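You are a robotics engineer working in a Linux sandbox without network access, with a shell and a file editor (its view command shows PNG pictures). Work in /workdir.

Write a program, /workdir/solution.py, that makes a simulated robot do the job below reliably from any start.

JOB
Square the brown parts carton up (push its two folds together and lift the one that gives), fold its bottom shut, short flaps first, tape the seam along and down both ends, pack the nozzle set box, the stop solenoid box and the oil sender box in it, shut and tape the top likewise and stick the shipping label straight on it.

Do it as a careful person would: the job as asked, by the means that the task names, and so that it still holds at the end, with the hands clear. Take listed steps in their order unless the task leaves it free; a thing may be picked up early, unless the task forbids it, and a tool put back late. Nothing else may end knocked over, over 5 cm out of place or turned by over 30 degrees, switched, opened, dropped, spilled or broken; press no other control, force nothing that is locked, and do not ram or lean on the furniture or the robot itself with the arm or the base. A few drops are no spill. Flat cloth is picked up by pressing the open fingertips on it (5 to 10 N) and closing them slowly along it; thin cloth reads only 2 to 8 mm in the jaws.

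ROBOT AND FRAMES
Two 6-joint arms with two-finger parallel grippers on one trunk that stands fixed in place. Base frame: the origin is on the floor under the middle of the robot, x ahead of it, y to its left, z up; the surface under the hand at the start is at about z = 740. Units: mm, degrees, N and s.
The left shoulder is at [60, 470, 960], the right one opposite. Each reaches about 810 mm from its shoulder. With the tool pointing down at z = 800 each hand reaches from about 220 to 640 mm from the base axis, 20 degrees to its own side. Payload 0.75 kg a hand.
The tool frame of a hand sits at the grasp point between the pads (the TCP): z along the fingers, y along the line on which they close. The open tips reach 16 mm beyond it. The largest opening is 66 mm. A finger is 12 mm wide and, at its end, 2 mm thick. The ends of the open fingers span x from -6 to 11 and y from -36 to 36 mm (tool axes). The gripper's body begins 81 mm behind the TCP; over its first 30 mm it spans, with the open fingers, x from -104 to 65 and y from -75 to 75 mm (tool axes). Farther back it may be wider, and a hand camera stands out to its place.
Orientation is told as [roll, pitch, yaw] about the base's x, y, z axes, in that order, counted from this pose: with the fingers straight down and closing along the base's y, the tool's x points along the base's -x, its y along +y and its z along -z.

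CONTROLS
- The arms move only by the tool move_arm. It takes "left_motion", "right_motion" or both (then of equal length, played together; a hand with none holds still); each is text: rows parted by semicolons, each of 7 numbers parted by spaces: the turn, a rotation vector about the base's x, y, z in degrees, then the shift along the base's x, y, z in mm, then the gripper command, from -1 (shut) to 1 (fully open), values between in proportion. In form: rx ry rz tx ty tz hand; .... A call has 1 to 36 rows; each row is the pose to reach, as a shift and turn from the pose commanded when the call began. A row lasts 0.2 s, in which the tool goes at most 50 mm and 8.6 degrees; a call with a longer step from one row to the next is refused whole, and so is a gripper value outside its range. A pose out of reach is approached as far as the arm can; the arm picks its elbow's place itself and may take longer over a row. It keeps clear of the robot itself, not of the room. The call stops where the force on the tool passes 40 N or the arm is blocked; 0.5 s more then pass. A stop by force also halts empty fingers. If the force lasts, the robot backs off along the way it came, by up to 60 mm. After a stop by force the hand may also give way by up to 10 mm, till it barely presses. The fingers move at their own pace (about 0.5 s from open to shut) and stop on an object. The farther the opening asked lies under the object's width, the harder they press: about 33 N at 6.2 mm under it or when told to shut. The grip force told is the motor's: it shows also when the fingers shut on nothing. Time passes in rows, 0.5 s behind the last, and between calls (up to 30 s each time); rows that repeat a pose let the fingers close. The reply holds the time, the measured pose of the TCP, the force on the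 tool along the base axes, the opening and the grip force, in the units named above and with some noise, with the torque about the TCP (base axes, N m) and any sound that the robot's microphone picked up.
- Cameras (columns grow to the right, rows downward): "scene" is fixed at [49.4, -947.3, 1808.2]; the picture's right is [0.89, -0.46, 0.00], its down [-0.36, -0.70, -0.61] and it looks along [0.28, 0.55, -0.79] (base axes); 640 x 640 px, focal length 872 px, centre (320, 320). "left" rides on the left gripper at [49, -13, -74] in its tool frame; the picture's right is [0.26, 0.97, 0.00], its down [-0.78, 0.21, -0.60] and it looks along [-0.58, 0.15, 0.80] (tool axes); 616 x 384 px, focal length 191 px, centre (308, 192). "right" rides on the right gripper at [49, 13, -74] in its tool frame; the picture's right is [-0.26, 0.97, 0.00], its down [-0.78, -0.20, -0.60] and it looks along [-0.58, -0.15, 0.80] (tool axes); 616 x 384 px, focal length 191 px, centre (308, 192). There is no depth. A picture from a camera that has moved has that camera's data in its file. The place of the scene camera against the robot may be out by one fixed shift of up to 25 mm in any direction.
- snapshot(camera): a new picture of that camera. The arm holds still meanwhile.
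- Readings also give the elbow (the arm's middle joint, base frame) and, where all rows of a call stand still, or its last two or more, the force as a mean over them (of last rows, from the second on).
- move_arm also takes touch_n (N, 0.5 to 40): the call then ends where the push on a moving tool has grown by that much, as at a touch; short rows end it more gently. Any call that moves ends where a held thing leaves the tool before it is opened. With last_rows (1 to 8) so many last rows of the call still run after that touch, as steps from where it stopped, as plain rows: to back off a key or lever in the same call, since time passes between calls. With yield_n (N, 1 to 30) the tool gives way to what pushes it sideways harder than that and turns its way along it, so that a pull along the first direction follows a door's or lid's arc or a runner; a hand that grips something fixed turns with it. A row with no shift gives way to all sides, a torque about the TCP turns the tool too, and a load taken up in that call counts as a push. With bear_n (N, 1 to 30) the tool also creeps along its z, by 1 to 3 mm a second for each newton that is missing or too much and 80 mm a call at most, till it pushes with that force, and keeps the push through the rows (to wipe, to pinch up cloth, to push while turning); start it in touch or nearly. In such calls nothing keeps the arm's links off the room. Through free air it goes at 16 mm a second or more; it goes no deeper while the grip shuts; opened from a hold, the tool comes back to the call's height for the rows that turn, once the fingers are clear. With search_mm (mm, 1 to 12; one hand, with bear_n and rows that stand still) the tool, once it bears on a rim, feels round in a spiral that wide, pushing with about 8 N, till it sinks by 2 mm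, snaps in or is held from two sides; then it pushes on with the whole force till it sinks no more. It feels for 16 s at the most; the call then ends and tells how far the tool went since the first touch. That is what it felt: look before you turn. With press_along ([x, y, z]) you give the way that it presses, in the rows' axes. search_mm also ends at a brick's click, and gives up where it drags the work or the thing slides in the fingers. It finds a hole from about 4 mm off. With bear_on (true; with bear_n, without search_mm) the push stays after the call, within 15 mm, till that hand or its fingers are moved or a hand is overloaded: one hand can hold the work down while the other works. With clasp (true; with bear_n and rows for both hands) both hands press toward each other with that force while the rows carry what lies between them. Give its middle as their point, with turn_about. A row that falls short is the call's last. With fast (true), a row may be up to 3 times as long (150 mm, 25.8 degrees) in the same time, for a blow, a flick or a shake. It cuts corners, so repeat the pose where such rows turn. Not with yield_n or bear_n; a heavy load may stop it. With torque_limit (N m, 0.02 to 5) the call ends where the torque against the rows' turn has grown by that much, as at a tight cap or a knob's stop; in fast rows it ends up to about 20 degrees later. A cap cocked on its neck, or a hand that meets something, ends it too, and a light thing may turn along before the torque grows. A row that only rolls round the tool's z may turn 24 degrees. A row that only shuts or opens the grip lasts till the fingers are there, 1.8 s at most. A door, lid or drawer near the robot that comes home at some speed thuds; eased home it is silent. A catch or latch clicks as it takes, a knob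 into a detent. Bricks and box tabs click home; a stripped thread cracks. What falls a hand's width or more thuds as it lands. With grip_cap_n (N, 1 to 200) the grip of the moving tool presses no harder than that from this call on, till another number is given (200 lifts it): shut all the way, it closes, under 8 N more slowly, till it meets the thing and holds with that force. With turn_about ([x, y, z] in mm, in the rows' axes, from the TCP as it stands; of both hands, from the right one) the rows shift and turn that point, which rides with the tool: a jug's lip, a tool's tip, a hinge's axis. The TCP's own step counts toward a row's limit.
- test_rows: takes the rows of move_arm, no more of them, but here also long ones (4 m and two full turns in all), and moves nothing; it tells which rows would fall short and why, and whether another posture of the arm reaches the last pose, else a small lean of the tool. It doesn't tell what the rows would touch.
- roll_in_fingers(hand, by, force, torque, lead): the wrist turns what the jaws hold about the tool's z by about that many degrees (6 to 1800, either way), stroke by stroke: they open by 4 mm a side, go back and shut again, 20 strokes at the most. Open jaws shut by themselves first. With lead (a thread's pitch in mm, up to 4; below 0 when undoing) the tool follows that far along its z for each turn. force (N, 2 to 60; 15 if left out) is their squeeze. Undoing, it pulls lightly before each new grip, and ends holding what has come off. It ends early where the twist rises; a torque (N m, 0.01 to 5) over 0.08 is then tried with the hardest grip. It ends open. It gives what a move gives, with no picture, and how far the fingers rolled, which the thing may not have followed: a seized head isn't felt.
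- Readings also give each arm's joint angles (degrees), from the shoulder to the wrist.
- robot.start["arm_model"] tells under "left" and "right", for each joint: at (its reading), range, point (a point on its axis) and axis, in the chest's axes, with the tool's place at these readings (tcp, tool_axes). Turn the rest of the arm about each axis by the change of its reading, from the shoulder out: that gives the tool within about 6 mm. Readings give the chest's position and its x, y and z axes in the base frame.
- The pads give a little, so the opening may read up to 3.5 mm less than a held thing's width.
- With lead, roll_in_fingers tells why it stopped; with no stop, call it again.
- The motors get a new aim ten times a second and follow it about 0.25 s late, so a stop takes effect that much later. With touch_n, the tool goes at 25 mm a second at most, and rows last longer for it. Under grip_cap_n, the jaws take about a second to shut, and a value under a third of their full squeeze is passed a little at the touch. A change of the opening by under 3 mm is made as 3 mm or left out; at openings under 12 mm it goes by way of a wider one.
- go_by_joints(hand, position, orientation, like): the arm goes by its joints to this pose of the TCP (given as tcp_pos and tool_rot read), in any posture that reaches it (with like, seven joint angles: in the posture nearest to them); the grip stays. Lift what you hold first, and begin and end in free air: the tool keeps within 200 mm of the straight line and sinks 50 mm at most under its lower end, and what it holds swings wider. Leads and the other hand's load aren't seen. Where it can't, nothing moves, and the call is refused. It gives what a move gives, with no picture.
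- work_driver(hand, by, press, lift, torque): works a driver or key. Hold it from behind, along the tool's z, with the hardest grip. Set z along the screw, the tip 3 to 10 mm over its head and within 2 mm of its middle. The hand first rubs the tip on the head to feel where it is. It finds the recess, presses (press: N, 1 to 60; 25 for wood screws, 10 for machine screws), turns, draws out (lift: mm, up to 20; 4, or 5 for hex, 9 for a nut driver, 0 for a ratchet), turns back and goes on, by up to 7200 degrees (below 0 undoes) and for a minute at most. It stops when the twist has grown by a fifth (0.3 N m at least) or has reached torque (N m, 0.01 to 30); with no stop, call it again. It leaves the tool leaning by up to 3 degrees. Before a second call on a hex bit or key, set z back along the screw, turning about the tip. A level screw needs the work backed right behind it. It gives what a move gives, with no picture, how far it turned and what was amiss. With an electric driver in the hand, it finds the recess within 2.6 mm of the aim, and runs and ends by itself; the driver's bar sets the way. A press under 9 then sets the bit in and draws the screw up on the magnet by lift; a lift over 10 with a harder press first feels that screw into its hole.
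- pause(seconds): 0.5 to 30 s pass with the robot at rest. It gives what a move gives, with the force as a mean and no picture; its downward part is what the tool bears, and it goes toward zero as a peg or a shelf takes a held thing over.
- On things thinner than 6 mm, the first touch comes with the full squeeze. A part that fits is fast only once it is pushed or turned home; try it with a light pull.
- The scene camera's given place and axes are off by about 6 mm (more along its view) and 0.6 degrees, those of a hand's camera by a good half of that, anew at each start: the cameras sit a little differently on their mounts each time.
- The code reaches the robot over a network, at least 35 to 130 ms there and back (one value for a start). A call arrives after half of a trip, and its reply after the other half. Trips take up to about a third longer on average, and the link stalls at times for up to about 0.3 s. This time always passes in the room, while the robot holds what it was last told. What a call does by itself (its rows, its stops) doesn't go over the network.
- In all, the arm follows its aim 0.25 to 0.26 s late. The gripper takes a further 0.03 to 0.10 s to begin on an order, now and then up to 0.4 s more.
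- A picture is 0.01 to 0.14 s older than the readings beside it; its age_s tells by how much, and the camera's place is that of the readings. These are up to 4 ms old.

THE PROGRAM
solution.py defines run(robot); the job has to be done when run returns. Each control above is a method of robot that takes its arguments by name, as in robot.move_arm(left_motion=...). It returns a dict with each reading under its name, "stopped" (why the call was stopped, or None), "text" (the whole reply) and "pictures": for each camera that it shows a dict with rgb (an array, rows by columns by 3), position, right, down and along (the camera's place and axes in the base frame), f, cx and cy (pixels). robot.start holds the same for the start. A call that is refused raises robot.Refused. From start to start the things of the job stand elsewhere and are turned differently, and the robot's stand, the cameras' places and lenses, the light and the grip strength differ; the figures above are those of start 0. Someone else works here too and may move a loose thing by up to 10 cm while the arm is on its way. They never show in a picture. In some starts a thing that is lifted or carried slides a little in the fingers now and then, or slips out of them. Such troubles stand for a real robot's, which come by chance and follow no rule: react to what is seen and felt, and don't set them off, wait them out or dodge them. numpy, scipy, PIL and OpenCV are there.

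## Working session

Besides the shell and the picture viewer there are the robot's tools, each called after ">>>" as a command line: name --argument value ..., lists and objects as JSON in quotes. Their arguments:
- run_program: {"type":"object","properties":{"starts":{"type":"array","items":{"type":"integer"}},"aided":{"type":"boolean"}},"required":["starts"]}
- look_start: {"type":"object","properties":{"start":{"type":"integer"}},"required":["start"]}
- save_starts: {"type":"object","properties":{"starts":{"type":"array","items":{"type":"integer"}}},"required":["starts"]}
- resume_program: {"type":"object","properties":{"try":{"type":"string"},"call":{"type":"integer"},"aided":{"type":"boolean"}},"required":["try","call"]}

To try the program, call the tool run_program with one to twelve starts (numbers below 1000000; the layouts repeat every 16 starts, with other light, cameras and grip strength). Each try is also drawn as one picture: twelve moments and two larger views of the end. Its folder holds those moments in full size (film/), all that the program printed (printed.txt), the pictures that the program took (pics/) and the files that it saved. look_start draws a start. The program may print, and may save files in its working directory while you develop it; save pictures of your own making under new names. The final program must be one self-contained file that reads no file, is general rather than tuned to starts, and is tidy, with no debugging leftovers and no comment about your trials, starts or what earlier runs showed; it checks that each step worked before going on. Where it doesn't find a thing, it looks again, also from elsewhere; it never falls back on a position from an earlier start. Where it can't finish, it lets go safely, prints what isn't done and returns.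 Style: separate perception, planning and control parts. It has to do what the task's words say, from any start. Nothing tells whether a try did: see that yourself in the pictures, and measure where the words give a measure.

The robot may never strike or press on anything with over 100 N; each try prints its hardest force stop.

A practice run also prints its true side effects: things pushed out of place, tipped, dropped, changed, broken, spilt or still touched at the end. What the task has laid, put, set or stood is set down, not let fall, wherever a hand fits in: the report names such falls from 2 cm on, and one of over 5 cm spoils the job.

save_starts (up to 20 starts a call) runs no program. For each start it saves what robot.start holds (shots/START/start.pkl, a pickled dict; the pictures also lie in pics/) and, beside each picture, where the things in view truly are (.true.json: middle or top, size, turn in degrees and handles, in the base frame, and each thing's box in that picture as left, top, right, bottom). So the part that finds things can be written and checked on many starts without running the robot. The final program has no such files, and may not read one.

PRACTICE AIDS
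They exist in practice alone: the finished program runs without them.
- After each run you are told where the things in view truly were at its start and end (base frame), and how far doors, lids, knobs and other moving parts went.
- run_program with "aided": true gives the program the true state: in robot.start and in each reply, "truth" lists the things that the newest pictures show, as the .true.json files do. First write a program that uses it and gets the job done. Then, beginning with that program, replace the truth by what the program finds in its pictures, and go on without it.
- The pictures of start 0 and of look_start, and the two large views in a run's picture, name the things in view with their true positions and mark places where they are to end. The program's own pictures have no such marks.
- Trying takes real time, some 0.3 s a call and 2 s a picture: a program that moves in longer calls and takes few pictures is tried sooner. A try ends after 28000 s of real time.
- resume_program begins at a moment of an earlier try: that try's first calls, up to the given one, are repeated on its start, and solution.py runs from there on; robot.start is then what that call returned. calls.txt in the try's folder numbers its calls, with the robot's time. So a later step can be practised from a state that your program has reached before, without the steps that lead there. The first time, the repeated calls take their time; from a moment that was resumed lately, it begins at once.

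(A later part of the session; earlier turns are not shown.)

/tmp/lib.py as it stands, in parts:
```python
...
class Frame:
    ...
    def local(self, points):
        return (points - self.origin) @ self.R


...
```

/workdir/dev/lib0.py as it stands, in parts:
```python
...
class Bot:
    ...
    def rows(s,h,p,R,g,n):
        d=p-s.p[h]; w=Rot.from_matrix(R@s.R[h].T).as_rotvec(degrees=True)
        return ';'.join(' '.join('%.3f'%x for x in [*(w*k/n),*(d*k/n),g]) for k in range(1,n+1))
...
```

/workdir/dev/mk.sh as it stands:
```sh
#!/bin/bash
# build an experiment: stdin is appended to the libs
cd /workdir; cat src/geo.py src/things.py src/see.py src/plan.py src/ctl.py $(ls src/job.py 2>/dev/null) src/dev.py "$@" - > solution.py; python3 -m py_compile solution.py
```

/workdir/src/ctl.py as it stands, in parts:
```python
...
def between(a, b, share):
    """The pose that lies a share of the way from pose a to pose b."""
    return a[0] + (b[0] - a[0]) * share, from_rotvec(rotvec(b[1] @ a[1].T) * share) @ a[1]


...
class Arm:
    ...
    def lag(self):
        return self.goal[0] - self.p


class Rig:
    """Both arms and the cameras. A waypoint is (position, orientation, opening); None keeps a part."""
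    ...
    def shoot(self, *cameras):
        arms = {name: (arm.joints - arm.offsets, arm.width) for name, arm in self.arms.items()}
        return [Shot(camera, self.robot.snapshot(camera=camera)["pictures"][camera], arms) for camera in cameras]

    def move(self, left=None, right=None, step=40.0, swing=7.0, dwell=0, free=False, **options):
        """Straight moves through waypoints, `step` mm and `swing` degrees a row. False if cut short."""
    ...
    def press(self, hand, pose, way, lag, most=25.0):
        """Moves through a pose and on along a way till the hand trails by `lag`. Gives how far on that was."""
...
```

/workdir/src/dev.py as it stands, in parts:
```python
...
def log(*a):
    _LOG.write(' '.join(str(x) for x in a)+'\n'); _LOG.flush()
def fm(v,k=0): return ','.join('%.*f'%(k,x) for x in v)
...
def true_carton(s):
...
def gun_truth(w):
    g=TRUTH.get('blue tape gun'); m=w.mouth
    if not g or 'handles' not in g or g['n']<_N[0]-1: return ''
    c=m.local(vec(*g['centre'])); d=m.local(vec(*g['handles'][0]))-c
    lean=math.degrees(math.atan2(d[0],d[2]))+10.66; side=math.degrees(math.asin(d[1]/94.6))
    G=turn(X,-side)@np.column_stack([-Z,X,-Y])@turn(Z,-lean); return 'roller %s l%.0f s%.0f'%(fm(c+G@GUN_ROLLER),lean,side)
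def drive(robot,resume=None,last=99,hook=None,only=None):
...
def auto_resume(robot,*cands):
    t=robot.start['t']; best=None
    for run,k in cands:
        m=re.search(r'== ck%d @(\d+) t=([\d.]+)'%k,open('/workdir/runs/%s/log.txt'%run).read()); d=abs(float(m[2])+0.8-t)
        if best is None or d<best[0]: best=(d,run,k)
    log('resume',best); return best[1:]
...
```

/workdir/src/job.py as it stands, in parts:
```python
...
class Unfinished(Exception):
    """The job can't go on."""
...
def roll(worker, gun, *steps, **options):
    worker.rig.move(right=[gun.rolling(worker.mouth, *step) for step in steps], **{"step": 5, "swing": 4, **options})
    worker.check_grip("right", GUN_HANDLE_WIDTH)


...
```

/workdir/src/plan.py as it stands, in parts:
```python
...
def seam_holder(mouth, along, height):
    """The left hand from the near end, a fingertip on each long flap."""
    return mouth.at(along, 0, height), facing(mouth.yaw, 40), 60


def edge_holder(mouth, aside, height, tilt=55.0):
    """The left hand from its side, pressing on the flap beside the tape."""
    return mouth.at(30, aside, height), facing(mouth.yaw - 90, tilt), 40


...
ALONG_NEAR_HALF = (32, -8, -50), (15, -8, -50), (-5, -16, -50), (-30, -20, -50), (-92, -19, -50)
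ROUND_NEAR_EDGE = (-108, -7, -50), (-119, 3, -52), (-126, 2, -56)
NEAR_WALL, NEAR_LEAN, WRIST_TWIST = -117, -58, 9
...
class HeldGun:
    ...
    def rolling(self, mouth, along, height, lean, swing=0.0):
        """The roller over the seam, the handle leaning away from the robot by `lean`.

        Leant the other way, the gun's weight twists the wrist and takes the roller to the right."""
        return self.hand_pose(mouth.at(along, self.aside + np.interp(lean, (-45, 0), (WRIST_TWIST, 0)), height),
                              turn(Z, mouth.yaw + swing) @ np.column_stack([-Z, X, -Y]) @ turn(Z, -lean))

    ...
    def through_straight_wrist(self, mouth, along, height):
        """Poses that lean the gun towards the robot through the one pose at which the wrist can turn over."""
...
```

```bash
cd /workdir && python3 dev/sum.py 144 54 -k 1-16 | cut -c1-900 | grep -v "^\[[2346789]@\|^\[1[0235]@"; python3 dev/sum.py 144 57 -k 14-15 | cut -c1-1900; python3 dev/sum.py 144 53 -k 9-14 | cut -c1-900 | grep -v "^\[1[23]@"
```

```text
--- 54 ck17 @735 t=1326.9 END 
[1@20] #20 plan_carry oil 368,155,96 to 340,240,90; MISHAP#29 the left hand doesn't hold what it should < take_box:1922 check_grip:1786; #38 locate oil 344,67,96 err 7,2,1; #38 plan_carry oil 344,67,96 to 340,240,90; #45 take_box oil l/180/0/0/0 w39; #56 locate oil 340,242,90 err 8,2,1; #56 plan_carry nozzle 281,143,88 to 280,360,90; #63 take_box nozzle l/0/0/0/0 w39; #74 locate nozzle 281,363,89 err 8,4,-1; #74 plan_carry stop 439,68,-5 to 430,330,0; #81 take_box stop l/0/0/0/0 w50; #92 locate stop 430,332,180 err 7,2,-0; #108 locate carton 402,-126,-91 err 7,0,-0; #130 see_tube 403,-137,-91,88 T396,-140,0 b0 f0 l0 r0 w88; 
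[5@169] #173 locate tape 453,-495,352 err 6,1,1; #194 held_gun 1,1,5,-1,-2,-2; #198 press l lag14 depth14 F18; SND#200 rip, rip; #207 press l lag14 depth14 F19; SND#208 snap, rip; #217 press r lag12 depth23 F11; SND#218 rip; SND#219 snap; #240 locate tape 470,-505,340,1 err 7,1,1; #244 361,-62,-22,84,84,104,105 T354,-62,-21 b90 f91 l96 r101 w91; #248 locate tape 470,-504,340 err 7,2,1; #271 held_gun 2,1,5,-0,-2,-2; #275 press l lag14 depth14 F19; SND#277 rip, rip; #282 press l lag14 depth14 F18; SND#284 snap; #290 press r lag12 depth21 F9; SND#292 snap; #313 locate tape 478,-504,340,1 err 7,1,1; #318 362,-63,-22,105,104,90,103 T355,-64,-21 b90 f91 l96 r101 w91; #322 locate tape 478,-504,340 err 7,1,1; #342 held_gun -1,1,5,-1,2,-2; #346 press l lag14 depth14 F17; SND#348 rip, rip; #353 press l lag14 depth14 F15; SND#357 rip, rip, rip, rip, rip; #362 press r lag12 depth23 F11; SND#364 rip,
[11@520] #524 locate oil 340,241,91 err 8,1,2; #531 take_box oil l/0/-10/0/10 w39; #546 331,-14,-17,0,0,-65,-66 T326,-16,-17 b-64 f-65 l0 r0 w91; #549 is_packed oil True nozz(-65,5,-82)y-4t0 stop(55,-2,-74)y0t0 oil (-11,-6,-80)y0t1; 
[14@575] #579 locate tape 495,-509,339 err 7,1,0; #600 held_gun -0,0,5,-1,2,-2; #604 press l lag14 depth14 F20; SND#606 rip, rip; #611 press l lag14 depth14 F15; SND#615 rip, rip, rip, rip, rip; #621 press r lag12 depth29 F11; SND#622 rip; SND#623 snap; STOP#634 r8 (right hand): the held thing left the tool; the comma []; MISHAP#634 the right hand doesn't hold what it should < set_gun_down:1992 check_grip:1786; MISHAP#634 the right hand doesn't hold what it should < put_gun_down:2370 check_grip:1786; STOP#635 r1 (right hand): the held thing left the tool; the comma []; #644 locate tape 486,-527,345,1 err 7,1,0; #648 363,-73,-19,104,84,89,118 T358,-72,-20 b90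 f90 l90 r90 w91; #653 is_taped True; 
[16@708] #712 locate tape 486,-527,346,1 err 7,1,1; #734 locate tape 458,-501,340,1 err 8,1,1;
--- 57 ck17 @699 t=1247.2 END 
[14@377] #381 locate tape 487,-491,346 err 3,-0,2; #403 held_gun 3,4,4,-1,3,-0; #407 press l lag14 depth14 F18; SND#409 rip, rip; #414 press l lag14 depth14 F17; SND#418 rip, rip, rip, rip, rip; SND#420 snap, rip; #426 press r lag12 depth31 F9; SND#427 rip; SND#428 snap, rip, snap; #448 locate tape 495,-497,347,1 err 3,-1,2; #452 364,-69,-18,84,90,100,119 T362,-68,-17 b90 f90 l90 r90 w88; #456 locate tape 495,-497,347 err 3,-1,2; #479 held_gun 2,5,4,-1,3,0; #483 press l lag14 depth14 F17; SND#485 rip; #490 press l lag14 depth14 F15; SND#494 rip, rip, rip, rip, rip; SND#496 snap, rip; #502 press r lag12 depth31 F10; SND#503 rip, snap, rip; SND#504 snap; #524 locate tape 506,-496,347,1 err 4,-1,2; #528 364,-69,-18,120,83,90,103 T363,-68,-16 b90 f90 l90 r90 w88; #532 locate tape 505,-496,347 err 3,-1,2; #552 held_gun -0,5,6,-1,3,0; #556 press l lag14 depth14 F17; SND#559 rip; #564 press l lag14 depth14 F17; SND#568 rip; SND#569 snap; #572 press r lag12 depth32 F4; #577 press r lag12 depth34 F4; #599 locate tape 531,-504,341,1 err 4,-0,3; #604 295,-45,-22,91,90,111,126 T294,-42,-20 b90 f90 l90 r90 w88; #609 is_taped True; 
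[15@609] #614 locate label 531,181,21 err 1,2,1; #614 label_hold 8,15; #638 aim_label 3,-0,-1 T-2,34,32 y-1 t16; #666 294,-43,-22,119,81,119,120 T294,-42,-20 b89 f90 l90 r90 w88; #670 stuck_label 2,-1,0; # T3,34,0 y-0 t0;
--- 53 ck17 @639 t=1035.2 END 
[9@282] #286 locate nozzle 343,236,-1 err 3,-3,-1; #293 take_box nozzle l/0/-10/0/17 w39; #307 330,-17,-18,2,-1,-62,-61 T328,-18,-17 b-62 f-63 l0 r0 w87; #310 is_packed nozzle True nozz(-61,12,-82)y-2t0; 
[10@310] #314 locate stop 549,118,89 err 4,1,-0; #321 take_box stop l/0/-10/0/14 w50; #334 330,-17,-18,2,-1,-62,-62 T328,-18,-17 b-62 f-63 l0 r0 w87; #337 is_packed stop True nozz(-61,11,-82)y-2t0 stop(57,-2,-74)y1t0; 
[11@337] #341 locate oil 306,339,42 err 4,-1,1; #348 take_box oil l/0/-10/0/10 w39; STOP#350 r1 (left hand): the held thing left the tool; the comman []; MISHAP#353 the left hand doesn't hold what it should < lower_into_carton:2427 check_grip:1786; MISHAP#353 the left hand doesn't hold what it should < return_box:1941 check_grip:1786; #361 330,-17,-18,2,-1,-62,-62 T328,-18,-17 b-62 f-63 l0 r0 w87; #368 locate oil 308,346,47 err 3,-1,1; #368 is_packed oil False nozz(-61,11,-82)y-2t0 stop(57,-2,-74)y1t0; #375 take_box oil l/0/-10/0/10 w39; #389 330,-16,-18,2,-1,-63,-62 T328,-18,-17 b-62 f-63 l0 r0 w87; #392 is_packed oil True nozz(-62,11,-82)y-2t0 stop(57,-2,-74)y1t0 oil (-7,-3,-80)y0t1; 
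[14@418] #422 locate tape 461,-393,-3 err 0,1,1; STOP#432 r10 (right hand): the held thing left the tool; the comm []; MISHAP#432 the right hand doesn't hold what it should < take_gun:2294 check_grip:1786; MISHAP#432 the right hand doesn't hold what it should < lay_gun:2001 check_grip:1786; #440 locate tape 418,-443,9,1 err -1,-0,1; #464 locate tape 464,-388,-2,1 err 0,0,1; #468 363,-71,-19,120,106,45,40 T361,-72,-17 b38 f43 l88 r88 w87; #472 locate tape 464,-387,-3 err 0,1,0; #493 held_gun -1,3,5,-1,2,0; #497 press l lag14 depth14 F20; SND#499 rip, rip; #504 press l lag14 depth14 F17; SND#508 rip, rip, rip, rip, rip; #512 press r lag12 depth17 F10; SND#513 rip; SND#514 snap; #534 locate tape 480,-385,-3,1 err 0,0,1; #538 363,-72,-20,105,99,89,118 T362,-74,-17 b90 f90 l90 r90 w87; #543 is_taped True;
```

```bash
cd /workdir && cat > /tmp/tr.py <<'EOF'
def gt(w,tag):
    w.rig.shoot('scene'); a=w.right; m=w.mouth; G=w._gun
    log('   ',tag,'read',fm(m.local(a.p+a.R@G.roller)),gun_truth(w),'lag',fm(a.lag()@m.R),''.join(x[0].upper() for x in w.rig.sounds), 'C',true_carton(w)[5:18])
def tape_near_half(worker, gun):
    mouth, rig = worker.mouth, worker.rig; worker._gun=gun
    gt(worker,'far done')
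    rig.move(left=[seam_holder(mouth, -35, 15), seam_holder(mouth, -70, 70)], step=15, free=True)
    rig.move(left=[edge_holder(mouth, 150, 70), edge_holder(mouth, 100, 50), edge_holder(mouth, 45, 30)], free=True)
    rig.press("left", edge_holder(mouth, 45, 0), -Z, 14)
    over = gun.through_straight_wrist(mouth, 25, 25)
    gt(worker,'held')
    if FINE:
        for h in (8,16,25):
            rig.move(right=gun.rolling(mouth, 25, h, 0), step=20); gt(worker,'up%d'%h)
        a=gun.rolling(mouth, 25, 25, 0)
        for k in (0.33,0.66,1):
            rig.move(right=between(a,over[0],k), step=20, swing=5, free=k==1); gt(worker,'lean%.1f'%k)
    else:
        rig.move(right=[gun.rolling(mouth, 25, 25, 0), over[0]], step=20, swing=5, free=True); gt(worker,'over0')
    rig.move(right=over[1:], step=45, swing=8.1, free=True); gt(worker,'over')
    roll(worker, gun, (32, 22, -55), step=20, free=True); gt(worker,'32')
    roll(worker, gun, *ALONG_NEAR_HALF); gt(worker,'along')
def tape_near_end(worker, gun):
    mouth, rig = worker.mouth, worker.rig
    for st in (*ROUND_NEAR_EDGE,(NEAR_WALL - 10, -8, NEAR_LEAN)):
        roll(worker, gun, st, step=3); gt(worker,fm(st))
    for d in (0,8,16,24,30):
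        roll(worker, gun, (NEAR_WALL+d, -8, NEAR_LEAN), step=4); gt(worker,'d%d'%d)
    raise Unfinished('end')
FINE=True
def run(robot):
    drive(robot,resume=auto_resume(robot,('144_start54',5),('144_start57',14)))
EOF
dev/mk.sh < /tmp/tr.py
```

```text
(no output)
```

>>> resume_program --try "144_start54" --call 169 --aided true

```text
start 54: the program ran to its end; ended at 383 s after 75 calls; force stops 0; side effects: pk carton front bottom is still touched; pk gun is still touched; picture: runs/145_start54/film.png
truly, at the start (base frame, mm): brown parts carton middle [398.0, -123.0, 742.0], turned -105.0 degrees; nozzle set box middle [276.0, 141.0, 756.0], turned 88.0 degrees; brown parts carton inside top [355.0, -111.0, 813.0], turned -105.0 degrees; stop solenoid box middle [433.0, 67.0, 762.0], turned 175.0 degrees; oil sender box middle [362.0, 153.0, 760.0], turned -84.0 degrees; shipping label middle [473.0, 214.0, 815.0], turned -125.0 degrees; brown parts carton left bottom flap middle [326.0, -73.0, 748.0], turned to 0.0 degrees (shut 90.0, open 0.0); brown parts carton front bottom flap middle [314.0, -101.0, 742.0], turned to 0.0 degrees (shut 90.0, open 0.0); brown parts carton left wall middle [405.0, -94.0, 748.0], turned to 2.0 degrees (shut 90.0, open 0.0); brown parts carton back bottom flap middle [278.0, -236.0, 751.0], turned to 0.0 degrees (shut 90.0, open 0.0); brown parts carton back wall middle [361.0, -258.0, 751.0], turned to 178.0 degrees (shut 90.0, open 0.0); brown parts carton left top flap middle [485.0, -115.0, 748.0], turned to 0.0 degrees (shut 90.0, open 0.0); brown parts carton front top flap middle [481.0, -145.0, 742.0], turned to 0.0 degrees (shut 90.0, open 0.0); label feeder middle [500.0, 195.0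, 777.0], turned -125.0 degrees; brown parts carton back top flap middle [445.0, -281.0, 751.0], turned to 0.0 degrees (shut 90.0, open 0.0); leaflet middle [718.0, -92.0, 873.0], turned -96.0 degrees
truly, at the end (base frame, mm): brown parts carton middle [385.0, 3.0, 861.0], turned 158.0 degrees; nozzle set box middle [273.0, 359.0, 756.0], turned 90.0 degrees; brown parts carton inside top [358.0, -63.0, 906.0], turned 158.0 degrees; stop solenoid box middle [423.0, 330.0, 762.0], turned 180.0 degrees; oil sender box middle [332.0, 240.0, 760.0], turned -91.0 degrees; shipping label middle [473.0, 214.0, 815.0], turned -125.0 degrees; brown parts carton front bottom flap middle [372.0, -30.0, 912.0], turned to 90.6 degrees (shut 90.0, open 0.0); brown parts carton left bottom flap middle [421.0, -89.0, 905.0], turned to 95.8 degrees (shut 90.0, open 0.0); blue tape gun middle [182.0, 15.0, 1012.0], turned -20.0 degrees; brown parts carton back bottom flap middle [348.0, -98.0, 912.0], turned to 90.4 degrees (shut 90.0, open 0.0); brown parts carton right bottom flap middle [299.0, -39.0, 904.0], turned to 96.3 degrees (shut 90.0, open 0.0); brown parts carton back wall middle [335.0, -131.0, 861.0], turned to 88.7 degrees (shut 90.0, open 0.0); brown parts carton right wall middle [265.0, -26.0, 861.0], turned to 91.3 degrees (shut 90.0, open 0.0); brown parts carton front top flap middle [385.0, 2.0, 775.0], turned to 2.0 degrees (shut 90.0, open 0.0); brown parts carton back top flap middle [335.0, -132.0, 775.0], turned to -0.2 degrees (shut 90.0, open 0.0); brown parts carton right top flap middle [265.0, -26.0, 779.0], turned to 0.0 degrees (shut 90.0, open 0.0)
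truly, parts that move: brown parts carton left bottom flap turns from 90 (shut) to 0 (open) degrees: 0 at the start, 0 to 172 on the way, 95.8 at the end; brown parts carton front bottom flap turns from 90 (shut) to 0 (open) degrees: 0 at the start, 0 to 90.8 on the way, 90.6 at the end; brown parts carton left wall turns from 90 (shut) to 0 (open) degrees: 2 at the start, 2 to 135 on the way, 92.1 at the end; brown parts carton back bottom flap turns from 90 (shut) to 0 (open) degrees: 0 at the start, 0 to 90.8 on the way, 90.4 at the end; brown parts carton back wall turns from 90 (shut) to 0 (open) degrees: 178 at the start, 45 to 178 on the way, 88.7 at the end; brown parts carton left top flap turns from 90 (shut) to 0 (open) degrees: 0 at the start, 0 to 0 on the way, 0 at the end; brown parts carton front top flap turns from 90 (shut) to 0 (open) degrees: 0 at the start, 0 to 2.5 on the way, 2 at the end; brown parts carton back top flap turns from 90 (shut) to 0 (open) degrees: 0 at the start, -2.3 to 1.2 on the way, -0.2 at the end
```

>>> resume_program --try "144_start57" --call 377 --aided true

```text
start 57: the program ran to its end; ended at 771 s after 75 calls; force stops 0; side effects: pk carton front top is still touched; pk gun is still touched; picture: runs/146_start57/film.png
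truly, at the start (base frame, mm): brown parts carton middle [313.0, -139.0, 742.0], turned -71.0 degrees; nozzle set box middle [322.0, 168.0, 756.0], turned -15.0 degrees; brown parts carton inside top [271.0, -153.0, 813.0], turned -71.0 degrees; stop solenoid box middle [381.0, 261.0, 762.0], turned -81.0 degrees; oil sender box middle [416.0, 75.0, 760.0], turned -97.0 degrees; shipping label middle [530.0, 179.0, 815.0], turned -70.0 degrees; brown parts carton left wall middle [303.0, -111.0, 748.0], turned to 2.0 degrees (shut 90.0, open 0.0); brown parts carton left top flap middle [381.0, -84.0, 748.0], turned to 0.0 degrees (shut 90.0, open 0.0); brown parts carton front top flap middle [395.0, -111.0, 742.0], turned to 0.0 degrees (shut 90.0, open 0.0); brown parts carton left bottom flap middle [225.0, -137.0, 748.0], turned to 0.0 degrees (shut 90.0, open 0.0); brown parts carton front bottom flap middle [232.0, -167.0, 742.0], turned to 0.0 degrees (shut 90.0, open 0.0); brown parts carton back wall middle [359.0, -271.0, 751.0], turned to 178.0 degrees (shut 90.0, open 0.0); brown parts carton back top flap middle [440.0, -243.0, 751.0], turned to 0.0 degrees (shut 90.0, open 0.0); brown parts carton back bottom flap middle [277.0, -299.0, 751.0], turned to 0.0 degrees (shut 90.0, open 0.0); brown parts carton right wall middle [368.0, -300.0, 744.0], turned to 2.0 degrees (shut 90.0, open 0.0); label feeder middle [561.0, 190.0, 777.0], turned -70.0 degrees
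truly, at the end (base frame, mm): brown parts carton middle [383.0, 1.0, 792.0], turned -19.0 degrees; shipping label middle [530.0, 179.0, 815.0], turned -70.0 degrees; brown parts carton front top flap middle [372.0, -33.0, 843.0], turned to 90.3 degrees (shut 90.0, open 0.0); brown parts carton right top flap middle [425.0, -90.0, 839.0], turned to 90.0 degrees (shut 90.0, open 0.0); blue tape gun middle [185.0, -6.0, 941.0], turned -19.0 degrees; brown parts carton back top flap middle [354.0, -103.0, 843.0], turned to 90.1 degrees (shut 90.0, open 0.0); brown parts carton right wall middle [459.0, -100.0, 792.0], turned to 87.7 degrees (shut 90.0, open 0.0); brown parts carton left top flap middle [300.0, -46.0, 839.0], turned to 90.0 degrees (shut 90.0, open 0.0); brown parts carton back wall middle [343.0, -137.0, 792.0], turned to 92.3 degrees (shut 90.0, open 0.0); brown parts carton left wall middle [266.0, -36.0, 792.0], turned to 87.7 degrees (shut 90.0, open 0.0); label feeder middle [561.0, 190.0, 777.0], turned -70.0 degrees; leaflet middle [774.0, -114.0, 873.0], turned -89.0 degrees
truly, parts that move: brown parts carton left wall turns from 90 (shut) to 0 (open) degrees: 2 at the start, 2 to 135 on the way, 87.7 at the end; brown parts carton left top flap turns from 90 (shut) to 0 (open) degrees: 0 at the start, 0 to 134.1 on the way, 90 at the end; brown parts carton front top flap turns from 90 (shut) to 0 (open) degrees: 0 at the start, -112.3 to 90.7 on the way, 90.3 at the end; brown parts carton left bottom flap turns from 90 (shut) to 0 (open) degrees: 0 at the start, 0 to 172 on the way, 89.7 at the end; brown parts carton front bottom flap turns from 90 (shut) to 0 (open) degrees: 0 at the start, 0 to 90.6 on the way, 90.1 at the end; brown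 parts carton back wall turns from 90 (shut) to 0 (open) degrees: 178 at the start, 45 to 178 on the way, 92.3 at the end; brown parts carton back top flap turns from 90 (shut) to 0 (open) degrees: 0 at the start, -116.4 to 90.3 on the way, 90.1 at the end; brown parts carton back bottom flap turns from 90 (shut) to 0 (open) degrees: 0 at the start, 0 to 90.6 on the way, 90.1 at the end
```

```bash
cd /workdir && grep -h "read\|held_gun" runs/145_start54/log.txt runs/146_start57/log.txt | cut -c1-150
```

```text
#195 find_held_gun 2,1,4,-1,-1,-2 
    far done read 28,5,18 roller 15,7,12 l1 s-4 lag -2,2,-21 RRR C  b91 f91 l96 
    held read 26,4,18 roller 11,8,12 l2 s-4 lag -0,2,-21 RRR C 352,-62,-21 b
    up8 read 25,-1,24 roller 11,1,19 l1 s-3 lag 2,4,-16 RRR C 352,-62,-21 b
    up16 read 25,-2,31 roller 11,1,25 l1 s-3 lag 2,4,-15 RRR C 352,-62,-21 b
    up25 read 25,-1,40 roller 11,1,34 l1 s-3 lag 2,3,-15 RRR C 352,-62,-21 b
    lean0.3 read 26,-2,19 roller 12,12,13 l-9 s-7 lag -1,-2,-3 RRR C 352,-62,-21 b
    lean0.7 read 26,-1,20 roller 10,25,15 l-20 s-13 lag -0,0,-4 RRR C 352,-62,-21 b
    lean1.0 read 21,8,26 roller 5,41,24 l-30 s-21 lag 0,0,0 RRR C 352,-62,-21 b
    over read 23,9,30 roller 18,16,30 l-61 s-28 lag 0,0,0 RRR C 352,-62,-21 b
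    32 read 32,8,22 roller 22,7,10 l-52 s-0 lag 0,0,0 RRR C  b90 f91 l96 
    along read -81,13,-0 roller -69,6,9 l-60 s0 lag -3,-1,-12 RRRRRRRR C  b90 f91 l96 
    -108,-7,-50 read -102,10,1 roller -90,3,9 l-58 s1 lag -2,-0,-4 RRRRRRRRR C  b90 f91 l96 
    -119,3,-52 read -119,8,3 roller -127,4,-10 l-50 s-0 lag 0,1,0 RRRRRRRRR C  b90 f91 l96 
    -126,2,-56 read -125,9,1 roller -133,7,-11 l-54 s-1 lag -1,0,1 RRRRRRRRR C  b90 f91 l96 
    -127,-8,-58 read -125,8,-8 roller -132,3,-21 l-56 s0 lag -1,1,0 RRRRRRRRR C  b90 f91 l96 
    d0 read -118,8,-12 roller -125,5,-25 l-56 s-1 lag 1,0,4 RRRRRRRRR C  b90 f91 l96 
    d8 read -116,9,-12 roller -124,6,-25 l-55 s-1 lag 6,1,3 RRRRRRRRRR C  b90 f91 l96 
    d16 read -113,10,-11 roller -124,7,-27 l-53 s-1 lag 10,2,1 RRRRRRRRRR C  b90 f91 l96 
    d24 read -108,11,-11 roller -125,7,-31 l-51 s-2 lag 12,2,-0 RRRRRRRRRR C  b90 f91 l96 
    d30 read -101,11,-11 roller -118,8,-32 l-50 s-2 lag 11,1,0 RRRRRRRRRR C  b90 f91 l96 
#403 find_held_gun 2,4,5,-1,3,-1 
    far done read 29,4,11 roller 21,-4,12 l1 s0 lag -3,0,-14 RRR C 362,-68,-18 b
    held read 27,3,11 roller 20,-7,12 l1 s1 lag -1,1,-14 RRR C 362,-68,-18 b
    up8 read 24,1,18 roller 17,-7,19 l1 s1 lag 1,0,-10 RRR C 362,-68,-18 b
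    up16 read 25,1,24 roller 18,-8,24 l1 s1 lag -0,0,-8 RRR C 362,-68,-18 b
    up25 read 25,0,29 roller 17,-9,31 l2 s2 lag -1,0,-4 RRR C 362,-68,-18 b
    lean0.3 read 25,-0,21 roller 18,-2,20 l-7 s-1 lag -2,-1,-1 RRR C 362,-68,-18 b
    lean0.7 read 24,1,21 roller 17,5,19 l-16 s-5 lag -1,-1,-1 RRR C 362,-68,-17 b
    lean1.0 read 22,6,25 roller 14,18,22 l-24 s-9 lag 0,0,0 RRR C 362,-68,-17 b
    over read 25,9,29 roller 24,9,23 l-53 s-16 lag 0,0,0 RRR C 362,-68,-17 b
    32 read 33,9,22 roller 30,-1,13 l-54 s2 lag 0,0,0 RRR C 362,-68,-17 b
    along read -84,13,-4 roller -65,2,10 l-62 s2 lag -1,-1,-9 RRRRRRRR C 362,-68,-17 b
    -108,-7,-50 read -105,8,-0 roller -87,0,11 l-59 s1 lag 0,1,-4 RRRRRRRRR C 362,-68,-17 b
    -119,3,-52 read -119,6,4 roller -118,0,-3 l-52 s1 lag 1,2,0 RRRRRRRRRR C 362,-68,-17 b
    -126,2,-56 read -127,8,1 roller -126,2,-7 l-55 s1 lag 0,0,0 RRRRRRRRRR C 362,-68,-17 b
    -127,-8,-58 read -128,7,-8 roller -126,1,-17 l-57 s1 lag 1,1,0 RRRRRRRRRR C 362,-68,-17 b
    d0 read -120,7,-10 roller -119,1,-19 l-57 s1 lag 2,2,2 RRRRRRRRRR C 362,-68,-17 b
    d8 read -116,8,-9 roller -121,2,-23 l-55 s1 lag 6,2,0 RRRRRRRRRR C 362,-68,-17 b
    d16 read -112,10,-9 roller -120,5,-26 l-53 s-0 lag 9,2,-1 RRRRRRRRRRR C 362,-68,-17 b
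    d24 read -104,11,-11 roller -119,3,-34 l-49 s0 lag 9,1,1 RRRRRRRRRRR C 362,-68,-17 b
    d30 read -101,12,-11 roller -121,2,-38 l-47 s1 lag 11,1,-0 RRRRRRRRRRR C 363,-68,-16 b
```

```bash
cd /workdir && sed -n 414,430p runs/144_start57/calls.txt | tr '\n' ';'; cat > /tmp/tr.py <<'EOF'
_ne=tape_near_end
def tape_near_end(worker, gun):
    send=Rig.send
    def g(s,rows,options):
        n=len(s.sounds); r=send(s,rows,options); s.shoot('scene'); a=s.right; m=worker.mouth
        log('    T',len(rows.get('right',[])),'read',fm(m.local(a.p+a.R@gun.roller)),gun_truth(worker),'lag',fm(a.lag()@m.R),''.join(x[0].upper() for x in s.sounds[n:]))
        return r
    Rig.send=g
    _ne(worker,gun)
    raise Unfinished('end')
def run(robot):
    drive(robot,resume=auto_resume(robot,('144_start54',5),('144_start57',14)))
EOF
dev/mk.sh < /tmp/tr.py
```

```text
414 739.3 s move_arm;415 741.8 s move_arm;416 743.2 s move_arm;417 744.8 s move_arm;418 752.0 s move_arm;419 757.8 s move_arm;420 759.8 s move_arm;421 761.0 s move_arm;422 762.0 s move_arm;423 763.0 s move_arm;424 764.0 s move_arm;425 765.0 s move_arm;426 766.0 s move_arm;427 767.4 s move_arm;428 772.6 s move_arm;429 774.4 s move_arm;430 775.8 s move_arm;
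```

>>> resume_program --try "144_start57" --call 377 --aided true

```text
start 57: the program ran to its end; ended at 778 s after 65 calls; force stops 0; side effects: pk gun is still touched; picture: runs/147_start57/film.png
truly, at the start (base frame, mm): brown parts carton middle [313.0, -139.0, 742.0], turned -71.0 degrees; nozzle set box middle [322.0, 168.0, 756.0], turned -15.0 degrees; brown parts carton inside top [271.0, -153.0, 813.0], turned -71.0 degrees; stop solenoid box middle [381.0, 261.0, 762.0], turned -81.0 degrees; oil sender box middle [416.0, 75.0, 760.0], turned -97.0 degrees; shipping label middle [530.0, 179.0, 815.0], turned -70.0 degrees; brown parts carton left wall middle [303.0, -111.0, 748.0], turned to 2.0 degrees (shut 90.0, open 0.0); brown parts carton left top flap middle [381.0, -84.0, 748.0], turned to 0.0 degrees (shut 90.0, open 0.0); brown parts carton front top flap middle [395.0, -111.0, 742.0], turned to 0.0 degrees (shut 90.0, open 0.0); brown parts carton left bottom flap middle [225.0, -137.0, 748.0], turned to 0.0 degrees (shut 90.0, open 0.0); brown parts carton front bottom flap middle [232.0, -167.0, 742.0], turned to 0.0 degrees (shut 90.0, open 0.0); brown parts carton back wall middle [359.0, -271.0, 751.0], turned to 178.0 degrees (shut 90.0, open 0.0); brown parts carton back top flap middle [440.0, -243.0, 751.0], turned to 0.0 degrees (shut 90.0, open 0.0); brown parts carton back bottom flap middle [277.0, -299.0, 751.0], turned to 0.0 degrees (shut 90.0, open 0.0); brown parts carton right wall middle [368.0, -300.0, 744.0], turned to 2.0 degrees (shut 90.0, open 0.0); label feeder middle [561.0, 190.0, 777.0], turned -70.0 degrees
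truly, at the end (base frame, mm): brown parts carton middle [383.0, 1.0, 792.0], turned -19.0 degrees; shipping label middle [530.0, 179.0, 815.0], turned -70.0 degrees; blue tape gun middle [200.0, -12.0, 1052.0], turned -22.0 degrees; brown parts carton front top flap middle [372.0, -33.0, 843.0], turned to 90.3 degrees (shut 90.0, open 0.0); brown parts carton right top flap middle [425.0, -90.0, 839.0], turned to 90.0 degrees (shut 90.0, open 0.0); brown parts carton back top flap middle [354.0, -103.0, 843.0], turned to 90.0 degrees (shut 90.0, open 0.0); brown parts carton left top flap middle [301.0, -46.0, 839.0], turned to 90.0 degrees (shut 90.0, open 0.0); brown parts carton right wall middle [459.0, -100.0, 792.0], turned to 87.7 degrees (shut 90.0, open 0.0); brown parts carton left wall middle [266.0, -36.0, 792.0], turned to 87.7 degrees (shut 90.0, open 0.0); brown parts carton back wall middle [343.0, -137.0, 792.0], turned to 92.3 degrees (shut 90.0, open 0.0); label feeder middle [561.0, 190.0, 777.0], turned -70.0 degrees; leaflet middle [774.0, -114.0, 873.0], turned -89.0 degrees
truly, parts that move: brown parts carton left wall turns from 90 (shut) to 0 (open) degrees: 2 at the start, 2 to 87.7 on the way, 87.7 at the end; brown parts carton left top flap turns from 90 (shut) to 0 (open) degrees: 0 at the start, 0 to 90 on the way, 90 at the end; brown parts carton front top flap turns from 90 (shut) to 0 (open) degrees: 0 at the start, 0 to 90.4 on the way, 90.3 at the end; brown parts carton left bottom flap turns from 90 (shut) to 0 (open) degrees: 0 at the start, 0 to 0 on the way, 0 at the end; brown parts carton front bottom flap turns from 90 (shut) to 0 (open) degrees: 0 at the start, 0 to 0 on the way, 0 at the end; brown parts carton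 back wall turns from 90 (shut) to 0 (open) degrees: 178 at the start, 92.3 to 178 on the way, 92.3 at the end; brown parts carton back top flap turns from 90 (shut) to 0 (open) degrees: 0 at the start, 0 to 90.3 on the way, 90 at the end; brown parts carton back bottom flap turns from 90 (shut) to 0 (open) degrees: 0 at the start, 0 to 0 on the way, 0 at the end
```

```bash
cd /workdir && grep -h "read\|held_gun\|SND" runs/147_start57/log.txt | cut -c1-150
```

```text
#403 find_held_gun 2,4,4,-0,3,-0 
  SND#409 rip, rip
  SND#410 rip, rip
  SND#411 rip
  SND#418 rip, rip, rip, rip, rip
    T 26 read -127,9,-7 roller -122,5,-11 l-59 s1 lag -0,-1,-2 
  SND#421 snap, rip
    T 7 read -115,11,-9 roller -120,5,-25 l-53 s0 lag 8,0,-1 SR
    T 3 read -111,11,-8 roller -120,6,-27 l-52 s-0 lag 8,0,-2 
    T 2 read -108,11,-9 roller -120,4,-30 l-50 s1 lag 9,0,-2 
    T 2 read -105,10,-9 roller -122,4,-35 l-48 s0 lag 9,1,-2 
    T 2 read -102,12,-8 roller -122,4,-35 l-47 s1 lag 10,-0,-3 
    T 2 read -101,13,-7 roller -121,5,-35 l-47 s1 lag 10,-1,-4 
    T 2 read -100,13,-7 roller -121,4,-36 l-46 s1 lag 11,-1,-4 
  SND#435 rip, snap, rip
    T 4 read -98,13,-24 roller -120,1,-53 l-46 s1 lag 9,0,-3 RSR
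  SND#437 snap
    T 23 read -123,3,-45 roller -144,-5,-56 l-18 s2 lag -2,-0,1 S
    T 6 read -144,6,70 roller -162,-2,56 l-24 s2 lag -0,-2,0 
    T 0 read -144,6,71 roller -162,-2,57 l-24 s2 lag -0,0,-1 
```

```bash
cd /workdir && cat > /tmp/tr.py <<'EOF'
def tape_near_half(worker, gun):
    mouth, rig = worker.mouth, worker.rig
    def probe(tag,steps,every=False):
        o=[]
        for i,st in enumerate(steps):
            n=len(rig.sounds); roll(worker,gun,st,step=4); snd=''.join(x[0].upper() for x in rig.sounds[n:])
            rig.shoot('scene'); g=gun_truth(worker).split()
            o.append('(%s%s)%s'%(g[1],g[2],snd) if g else '?'+snd)
            if 'S' in snd and not every: break
        log('E',tag,*o)
    rig.move(left=[seam_holder(mouth, -35, 15), seam_holder(mouth, -70, 70)], step=15, free=True)
    rig.move(left=[edge_holder(mouth, 150, 70), edge_holder(mouth, 100, 50), edge_holder(mouth, 45, 30)], free=True)
    rig.press("left", edge_holder(mouth, 45, 0), -Z, 14)
    probe('lift0',[(25,-3,0)]+[(25,h,0) for h in range(18,75,5)])
    probe('again',[(75,20,0),(75,-3,0),(55,-3,0)],True)
    probe('along',[(55,14,0)]+[(a,14,0) for a in range(35,-36,-7)])
    over = gun.through_straight_wrist(mouth, 25, 25)
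    rig.move(right=[gun.rolling(mouth, 25, 25, 0), over[0]], step=20, swing=5, free=True)
    rig.move(right=over[1:], step=45, swing=8.1, free=True)
    roll(worker, gun, (32, 22, -55), step=20, free=True)
    probe('again',[(32,-8,-50),(10,-8,-50)],True)
    probe('lift50',[(10,h,-50) for h in range(22,90,6)])
    probe('again',[(32,20,-50),(32,-8,-50),(10,-8,-50)],True)
    probe('gap',[(10,16,-50),(-15,16,-50),(-15,-10,-50),(-15,16,-50),(-50,16,-50),(-50,-14,-50),(-50,16,-50),(-95,16,-50),(-95,-14,-50)],True)
    raise Unfinished('end')
def run(robot):
    drive(robot,resume=auto_resume(robot,('144_start54',5),('144_start57',14)))
EOF
dev/mk.sh < /tmp/tr.py
```

```text
(no output)
```

>>> resume_program --try "144_start57" --call 377 --aided true

```text
start 57: the program ran to its end; ended at 831 s after 146 calls; force stops 0; side effects: pk carton front top is still touched; pk gun is still touched; picture: runs/148_start57/film.png
truly, at the start (base frame, mm): brown parts carton middle [313.0, -139.0, 742.0], turned -71.0 degrees; nozzle set box middle [322.0, 168.0, 756.0], turned -15.0 degrees; brown parts carton inside top [271.0, -153.0, 813.0], turned -71.0 degrees; stop solenoid box middle [381.0, 261.0, 762.0], turned -81.0 degrees; oil sender box middle [416.0, 75.0, 760.0], turned -97.0 degrees; shipping label middle [530.0, 179.0, 815.0], turned -70.0 degrees; brown parts carton left wall middle [303.0, -111.0, 748.0], turned to 2.0 degrees (shut 90.0, open 0.0); brown parts carton left top flap middle [381.0, -84.0, 748.0], turned to 0.0 degrees (shut 90.0, open 0.0); brown parts carton front top flap middle [395.0, -111.0, 742.0], turned to 0.0 degrees (shut 90.0, open 0.0); brown parts carton left bottom flap middle [225.0, -137.0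, 748.0], turned to 0.0 degrees (shut 90.0, open 0.0); brown parts carton front bottom flap middle [232.0, -167.0, 742.0], turned to 0.0 degrees (shut 90.0, open 0.0); brown parts carton back wall middle [359.0, -271.0, 751.0], turned to 178.0 degrees (shut 90.0, open 0.0); brown parts carton back top flap middle [440.0, -243.0, 751.0], turned to 0.0 degrees (shut 90.0, open 0.0); brown parts carton back bottom flap middle [277.0, -299.0, 751.0], turned to 0.0 degrees (shut 90.0, open 0.0); brown parts carton right wall middle [368.0, -300.0, 744.0], turned to 2.0 degrees (shut 90.0, open 0.0); label feeder middle [561.0, 190.0, 777.0], turned -70.0 degrees
truly, at the end (base frame, mm): brown parts carton middle [383.0, 1.0, 792.0], turned -19.0 degrees; shipping label middle [530.0, 179.0, 815.0], turned -70.0 degrees; brown parts carton front top flap middle [372.0, -32.0, 843.0], turned to 90.3 degrees (shut 90.0, open 0.0); brown parts carton right top flap middle [425.0, -90.0, 839.0], turned to 90.0 degrees (shut 90.0, open 0.0); blue tape gun middle [203.0, -8.0, 973.0], turned -18.0 degrees; brown parts carton back top flap middle [354.0, -103.0, 843.0], turned to 89.8 degrees (shut 90.0, open 0.0); brown parts carton right wall middle [459.0, -100.0, 792.0], turned to 87.7 degrees (shut 90.0, open 0.0); brown parts carton left top flap middle [300.0, -45.0, 839.0], turned to 90.0 degrees (shut 90.0, open 0.0); brown parts carton back wall middle [342.0, -137.0, 792.0], turned to 92.3 degrees (shut 90.0, open 0.0); brown parts carton left wall middle [266.0, -35.0, 792.0], turned to 87.7 degrees (shut 90.0, open 0.0); label feeder middle [561.0, 190.0, 777.0], turned -70.0 degrees; leaflet middle [774.0, -114.0, 873.0], turned -89.0 degrees
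truly, parts that move: brown parts carton left wall turns from 90 (shut) to 0 (open) degrees: 2 at the start, 2 to 87.7 on the way, 87.7 at the end; brown parts carton left top flap turns from 90 (shut) to 0 (open) degrees: 0 at the start, 0 to 90 on the way, 90 at the end; brown parts carton front top flap turns from 90 (shut) to 0 (open) degrees: 0 at the start, 0 to 90.4 on the way, 90.3 at the end; brown parts carton left bottom flap turns from 90 (shut) to 0 (open) degrees: 0 at the start, 0 to 0 on the way, 0 at the end; brown parts carton front bottom flap turns from 90 (shut) to 0 (open) degrees: 0 at the start, 0 to 0 on the way, 0 at the end; brown parts carton back wall turns from 90 (shut) to 0 (open) degrees: 178 at the start, 92.3 to 178 on the way, 92.3 at the end; brown parts carton back top flap turns from 90 (shut) to 0 (open) degrees: 0 at the start, 0 to 90.3 on the way, 89.8 at the end; brown parts carton back bottom flap turns from 90 (shut) to 0 (open) degrees: 0 at the start, 0 to 0 on the way, 0 at the end
```

```bash
cd /workdir && grep -h "^E \|MISH\|Trace\|Error" runs/148_start57/log.txt | cut -c1-400
```

```text
E lift0 (17,-3,12l2) (18,-6,22l1) (17,-6,27l1) (17,-3,31l1) (17,-4,34l1) (18,-5,37l1) (16,-6,44l2) (16,-6,48l2) (16,-6,54l2) (16,-8,58l2) (14,-5,64l2) (15,-5,70l2) (15,-5,75l2)
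E again (68,-6,23l2) (67,-5,12l3)SR (49,-8,12l2)R
E along (45,-9,22l2) (26,-9,14l2) (20,-11,14l2) (13,-11,14l2) (4,-9,14l2) (-3,-11,16l3) (-10,-11,16l3) (-18,-11,16l3) (-23,-11,15l2) (-29,-11,14l2) (-36,-11,15l2) (-45,-11,15l2)
E again (43,0,10l-56)R (26,0,10l-57)R
E lift50 (8,3,15l-50) (6,2,21l-49) (6,2,26l-49) (6,2,33l-49) (8,3,39l-50) (8,3,45l-50) (6,0,50l-49) (7,2,57l-49) (6,2,62l-49) (7,4,69l-50) (5,2,75l-49) (4,3,79l-49)
E again (29,2,13l-49) (47,5,11l-56)RR (26,5,10l-56)R
E gap (10,3,11l-51) (-15,2,11l-50) (-3,8,10l-56)R (-16,2,10l-50) (-46,1,13l-51) (-35,7,9l-58)R (-49,3,12l-51) (-95,2,11l-50) (-78,7,10l-58)SR
```

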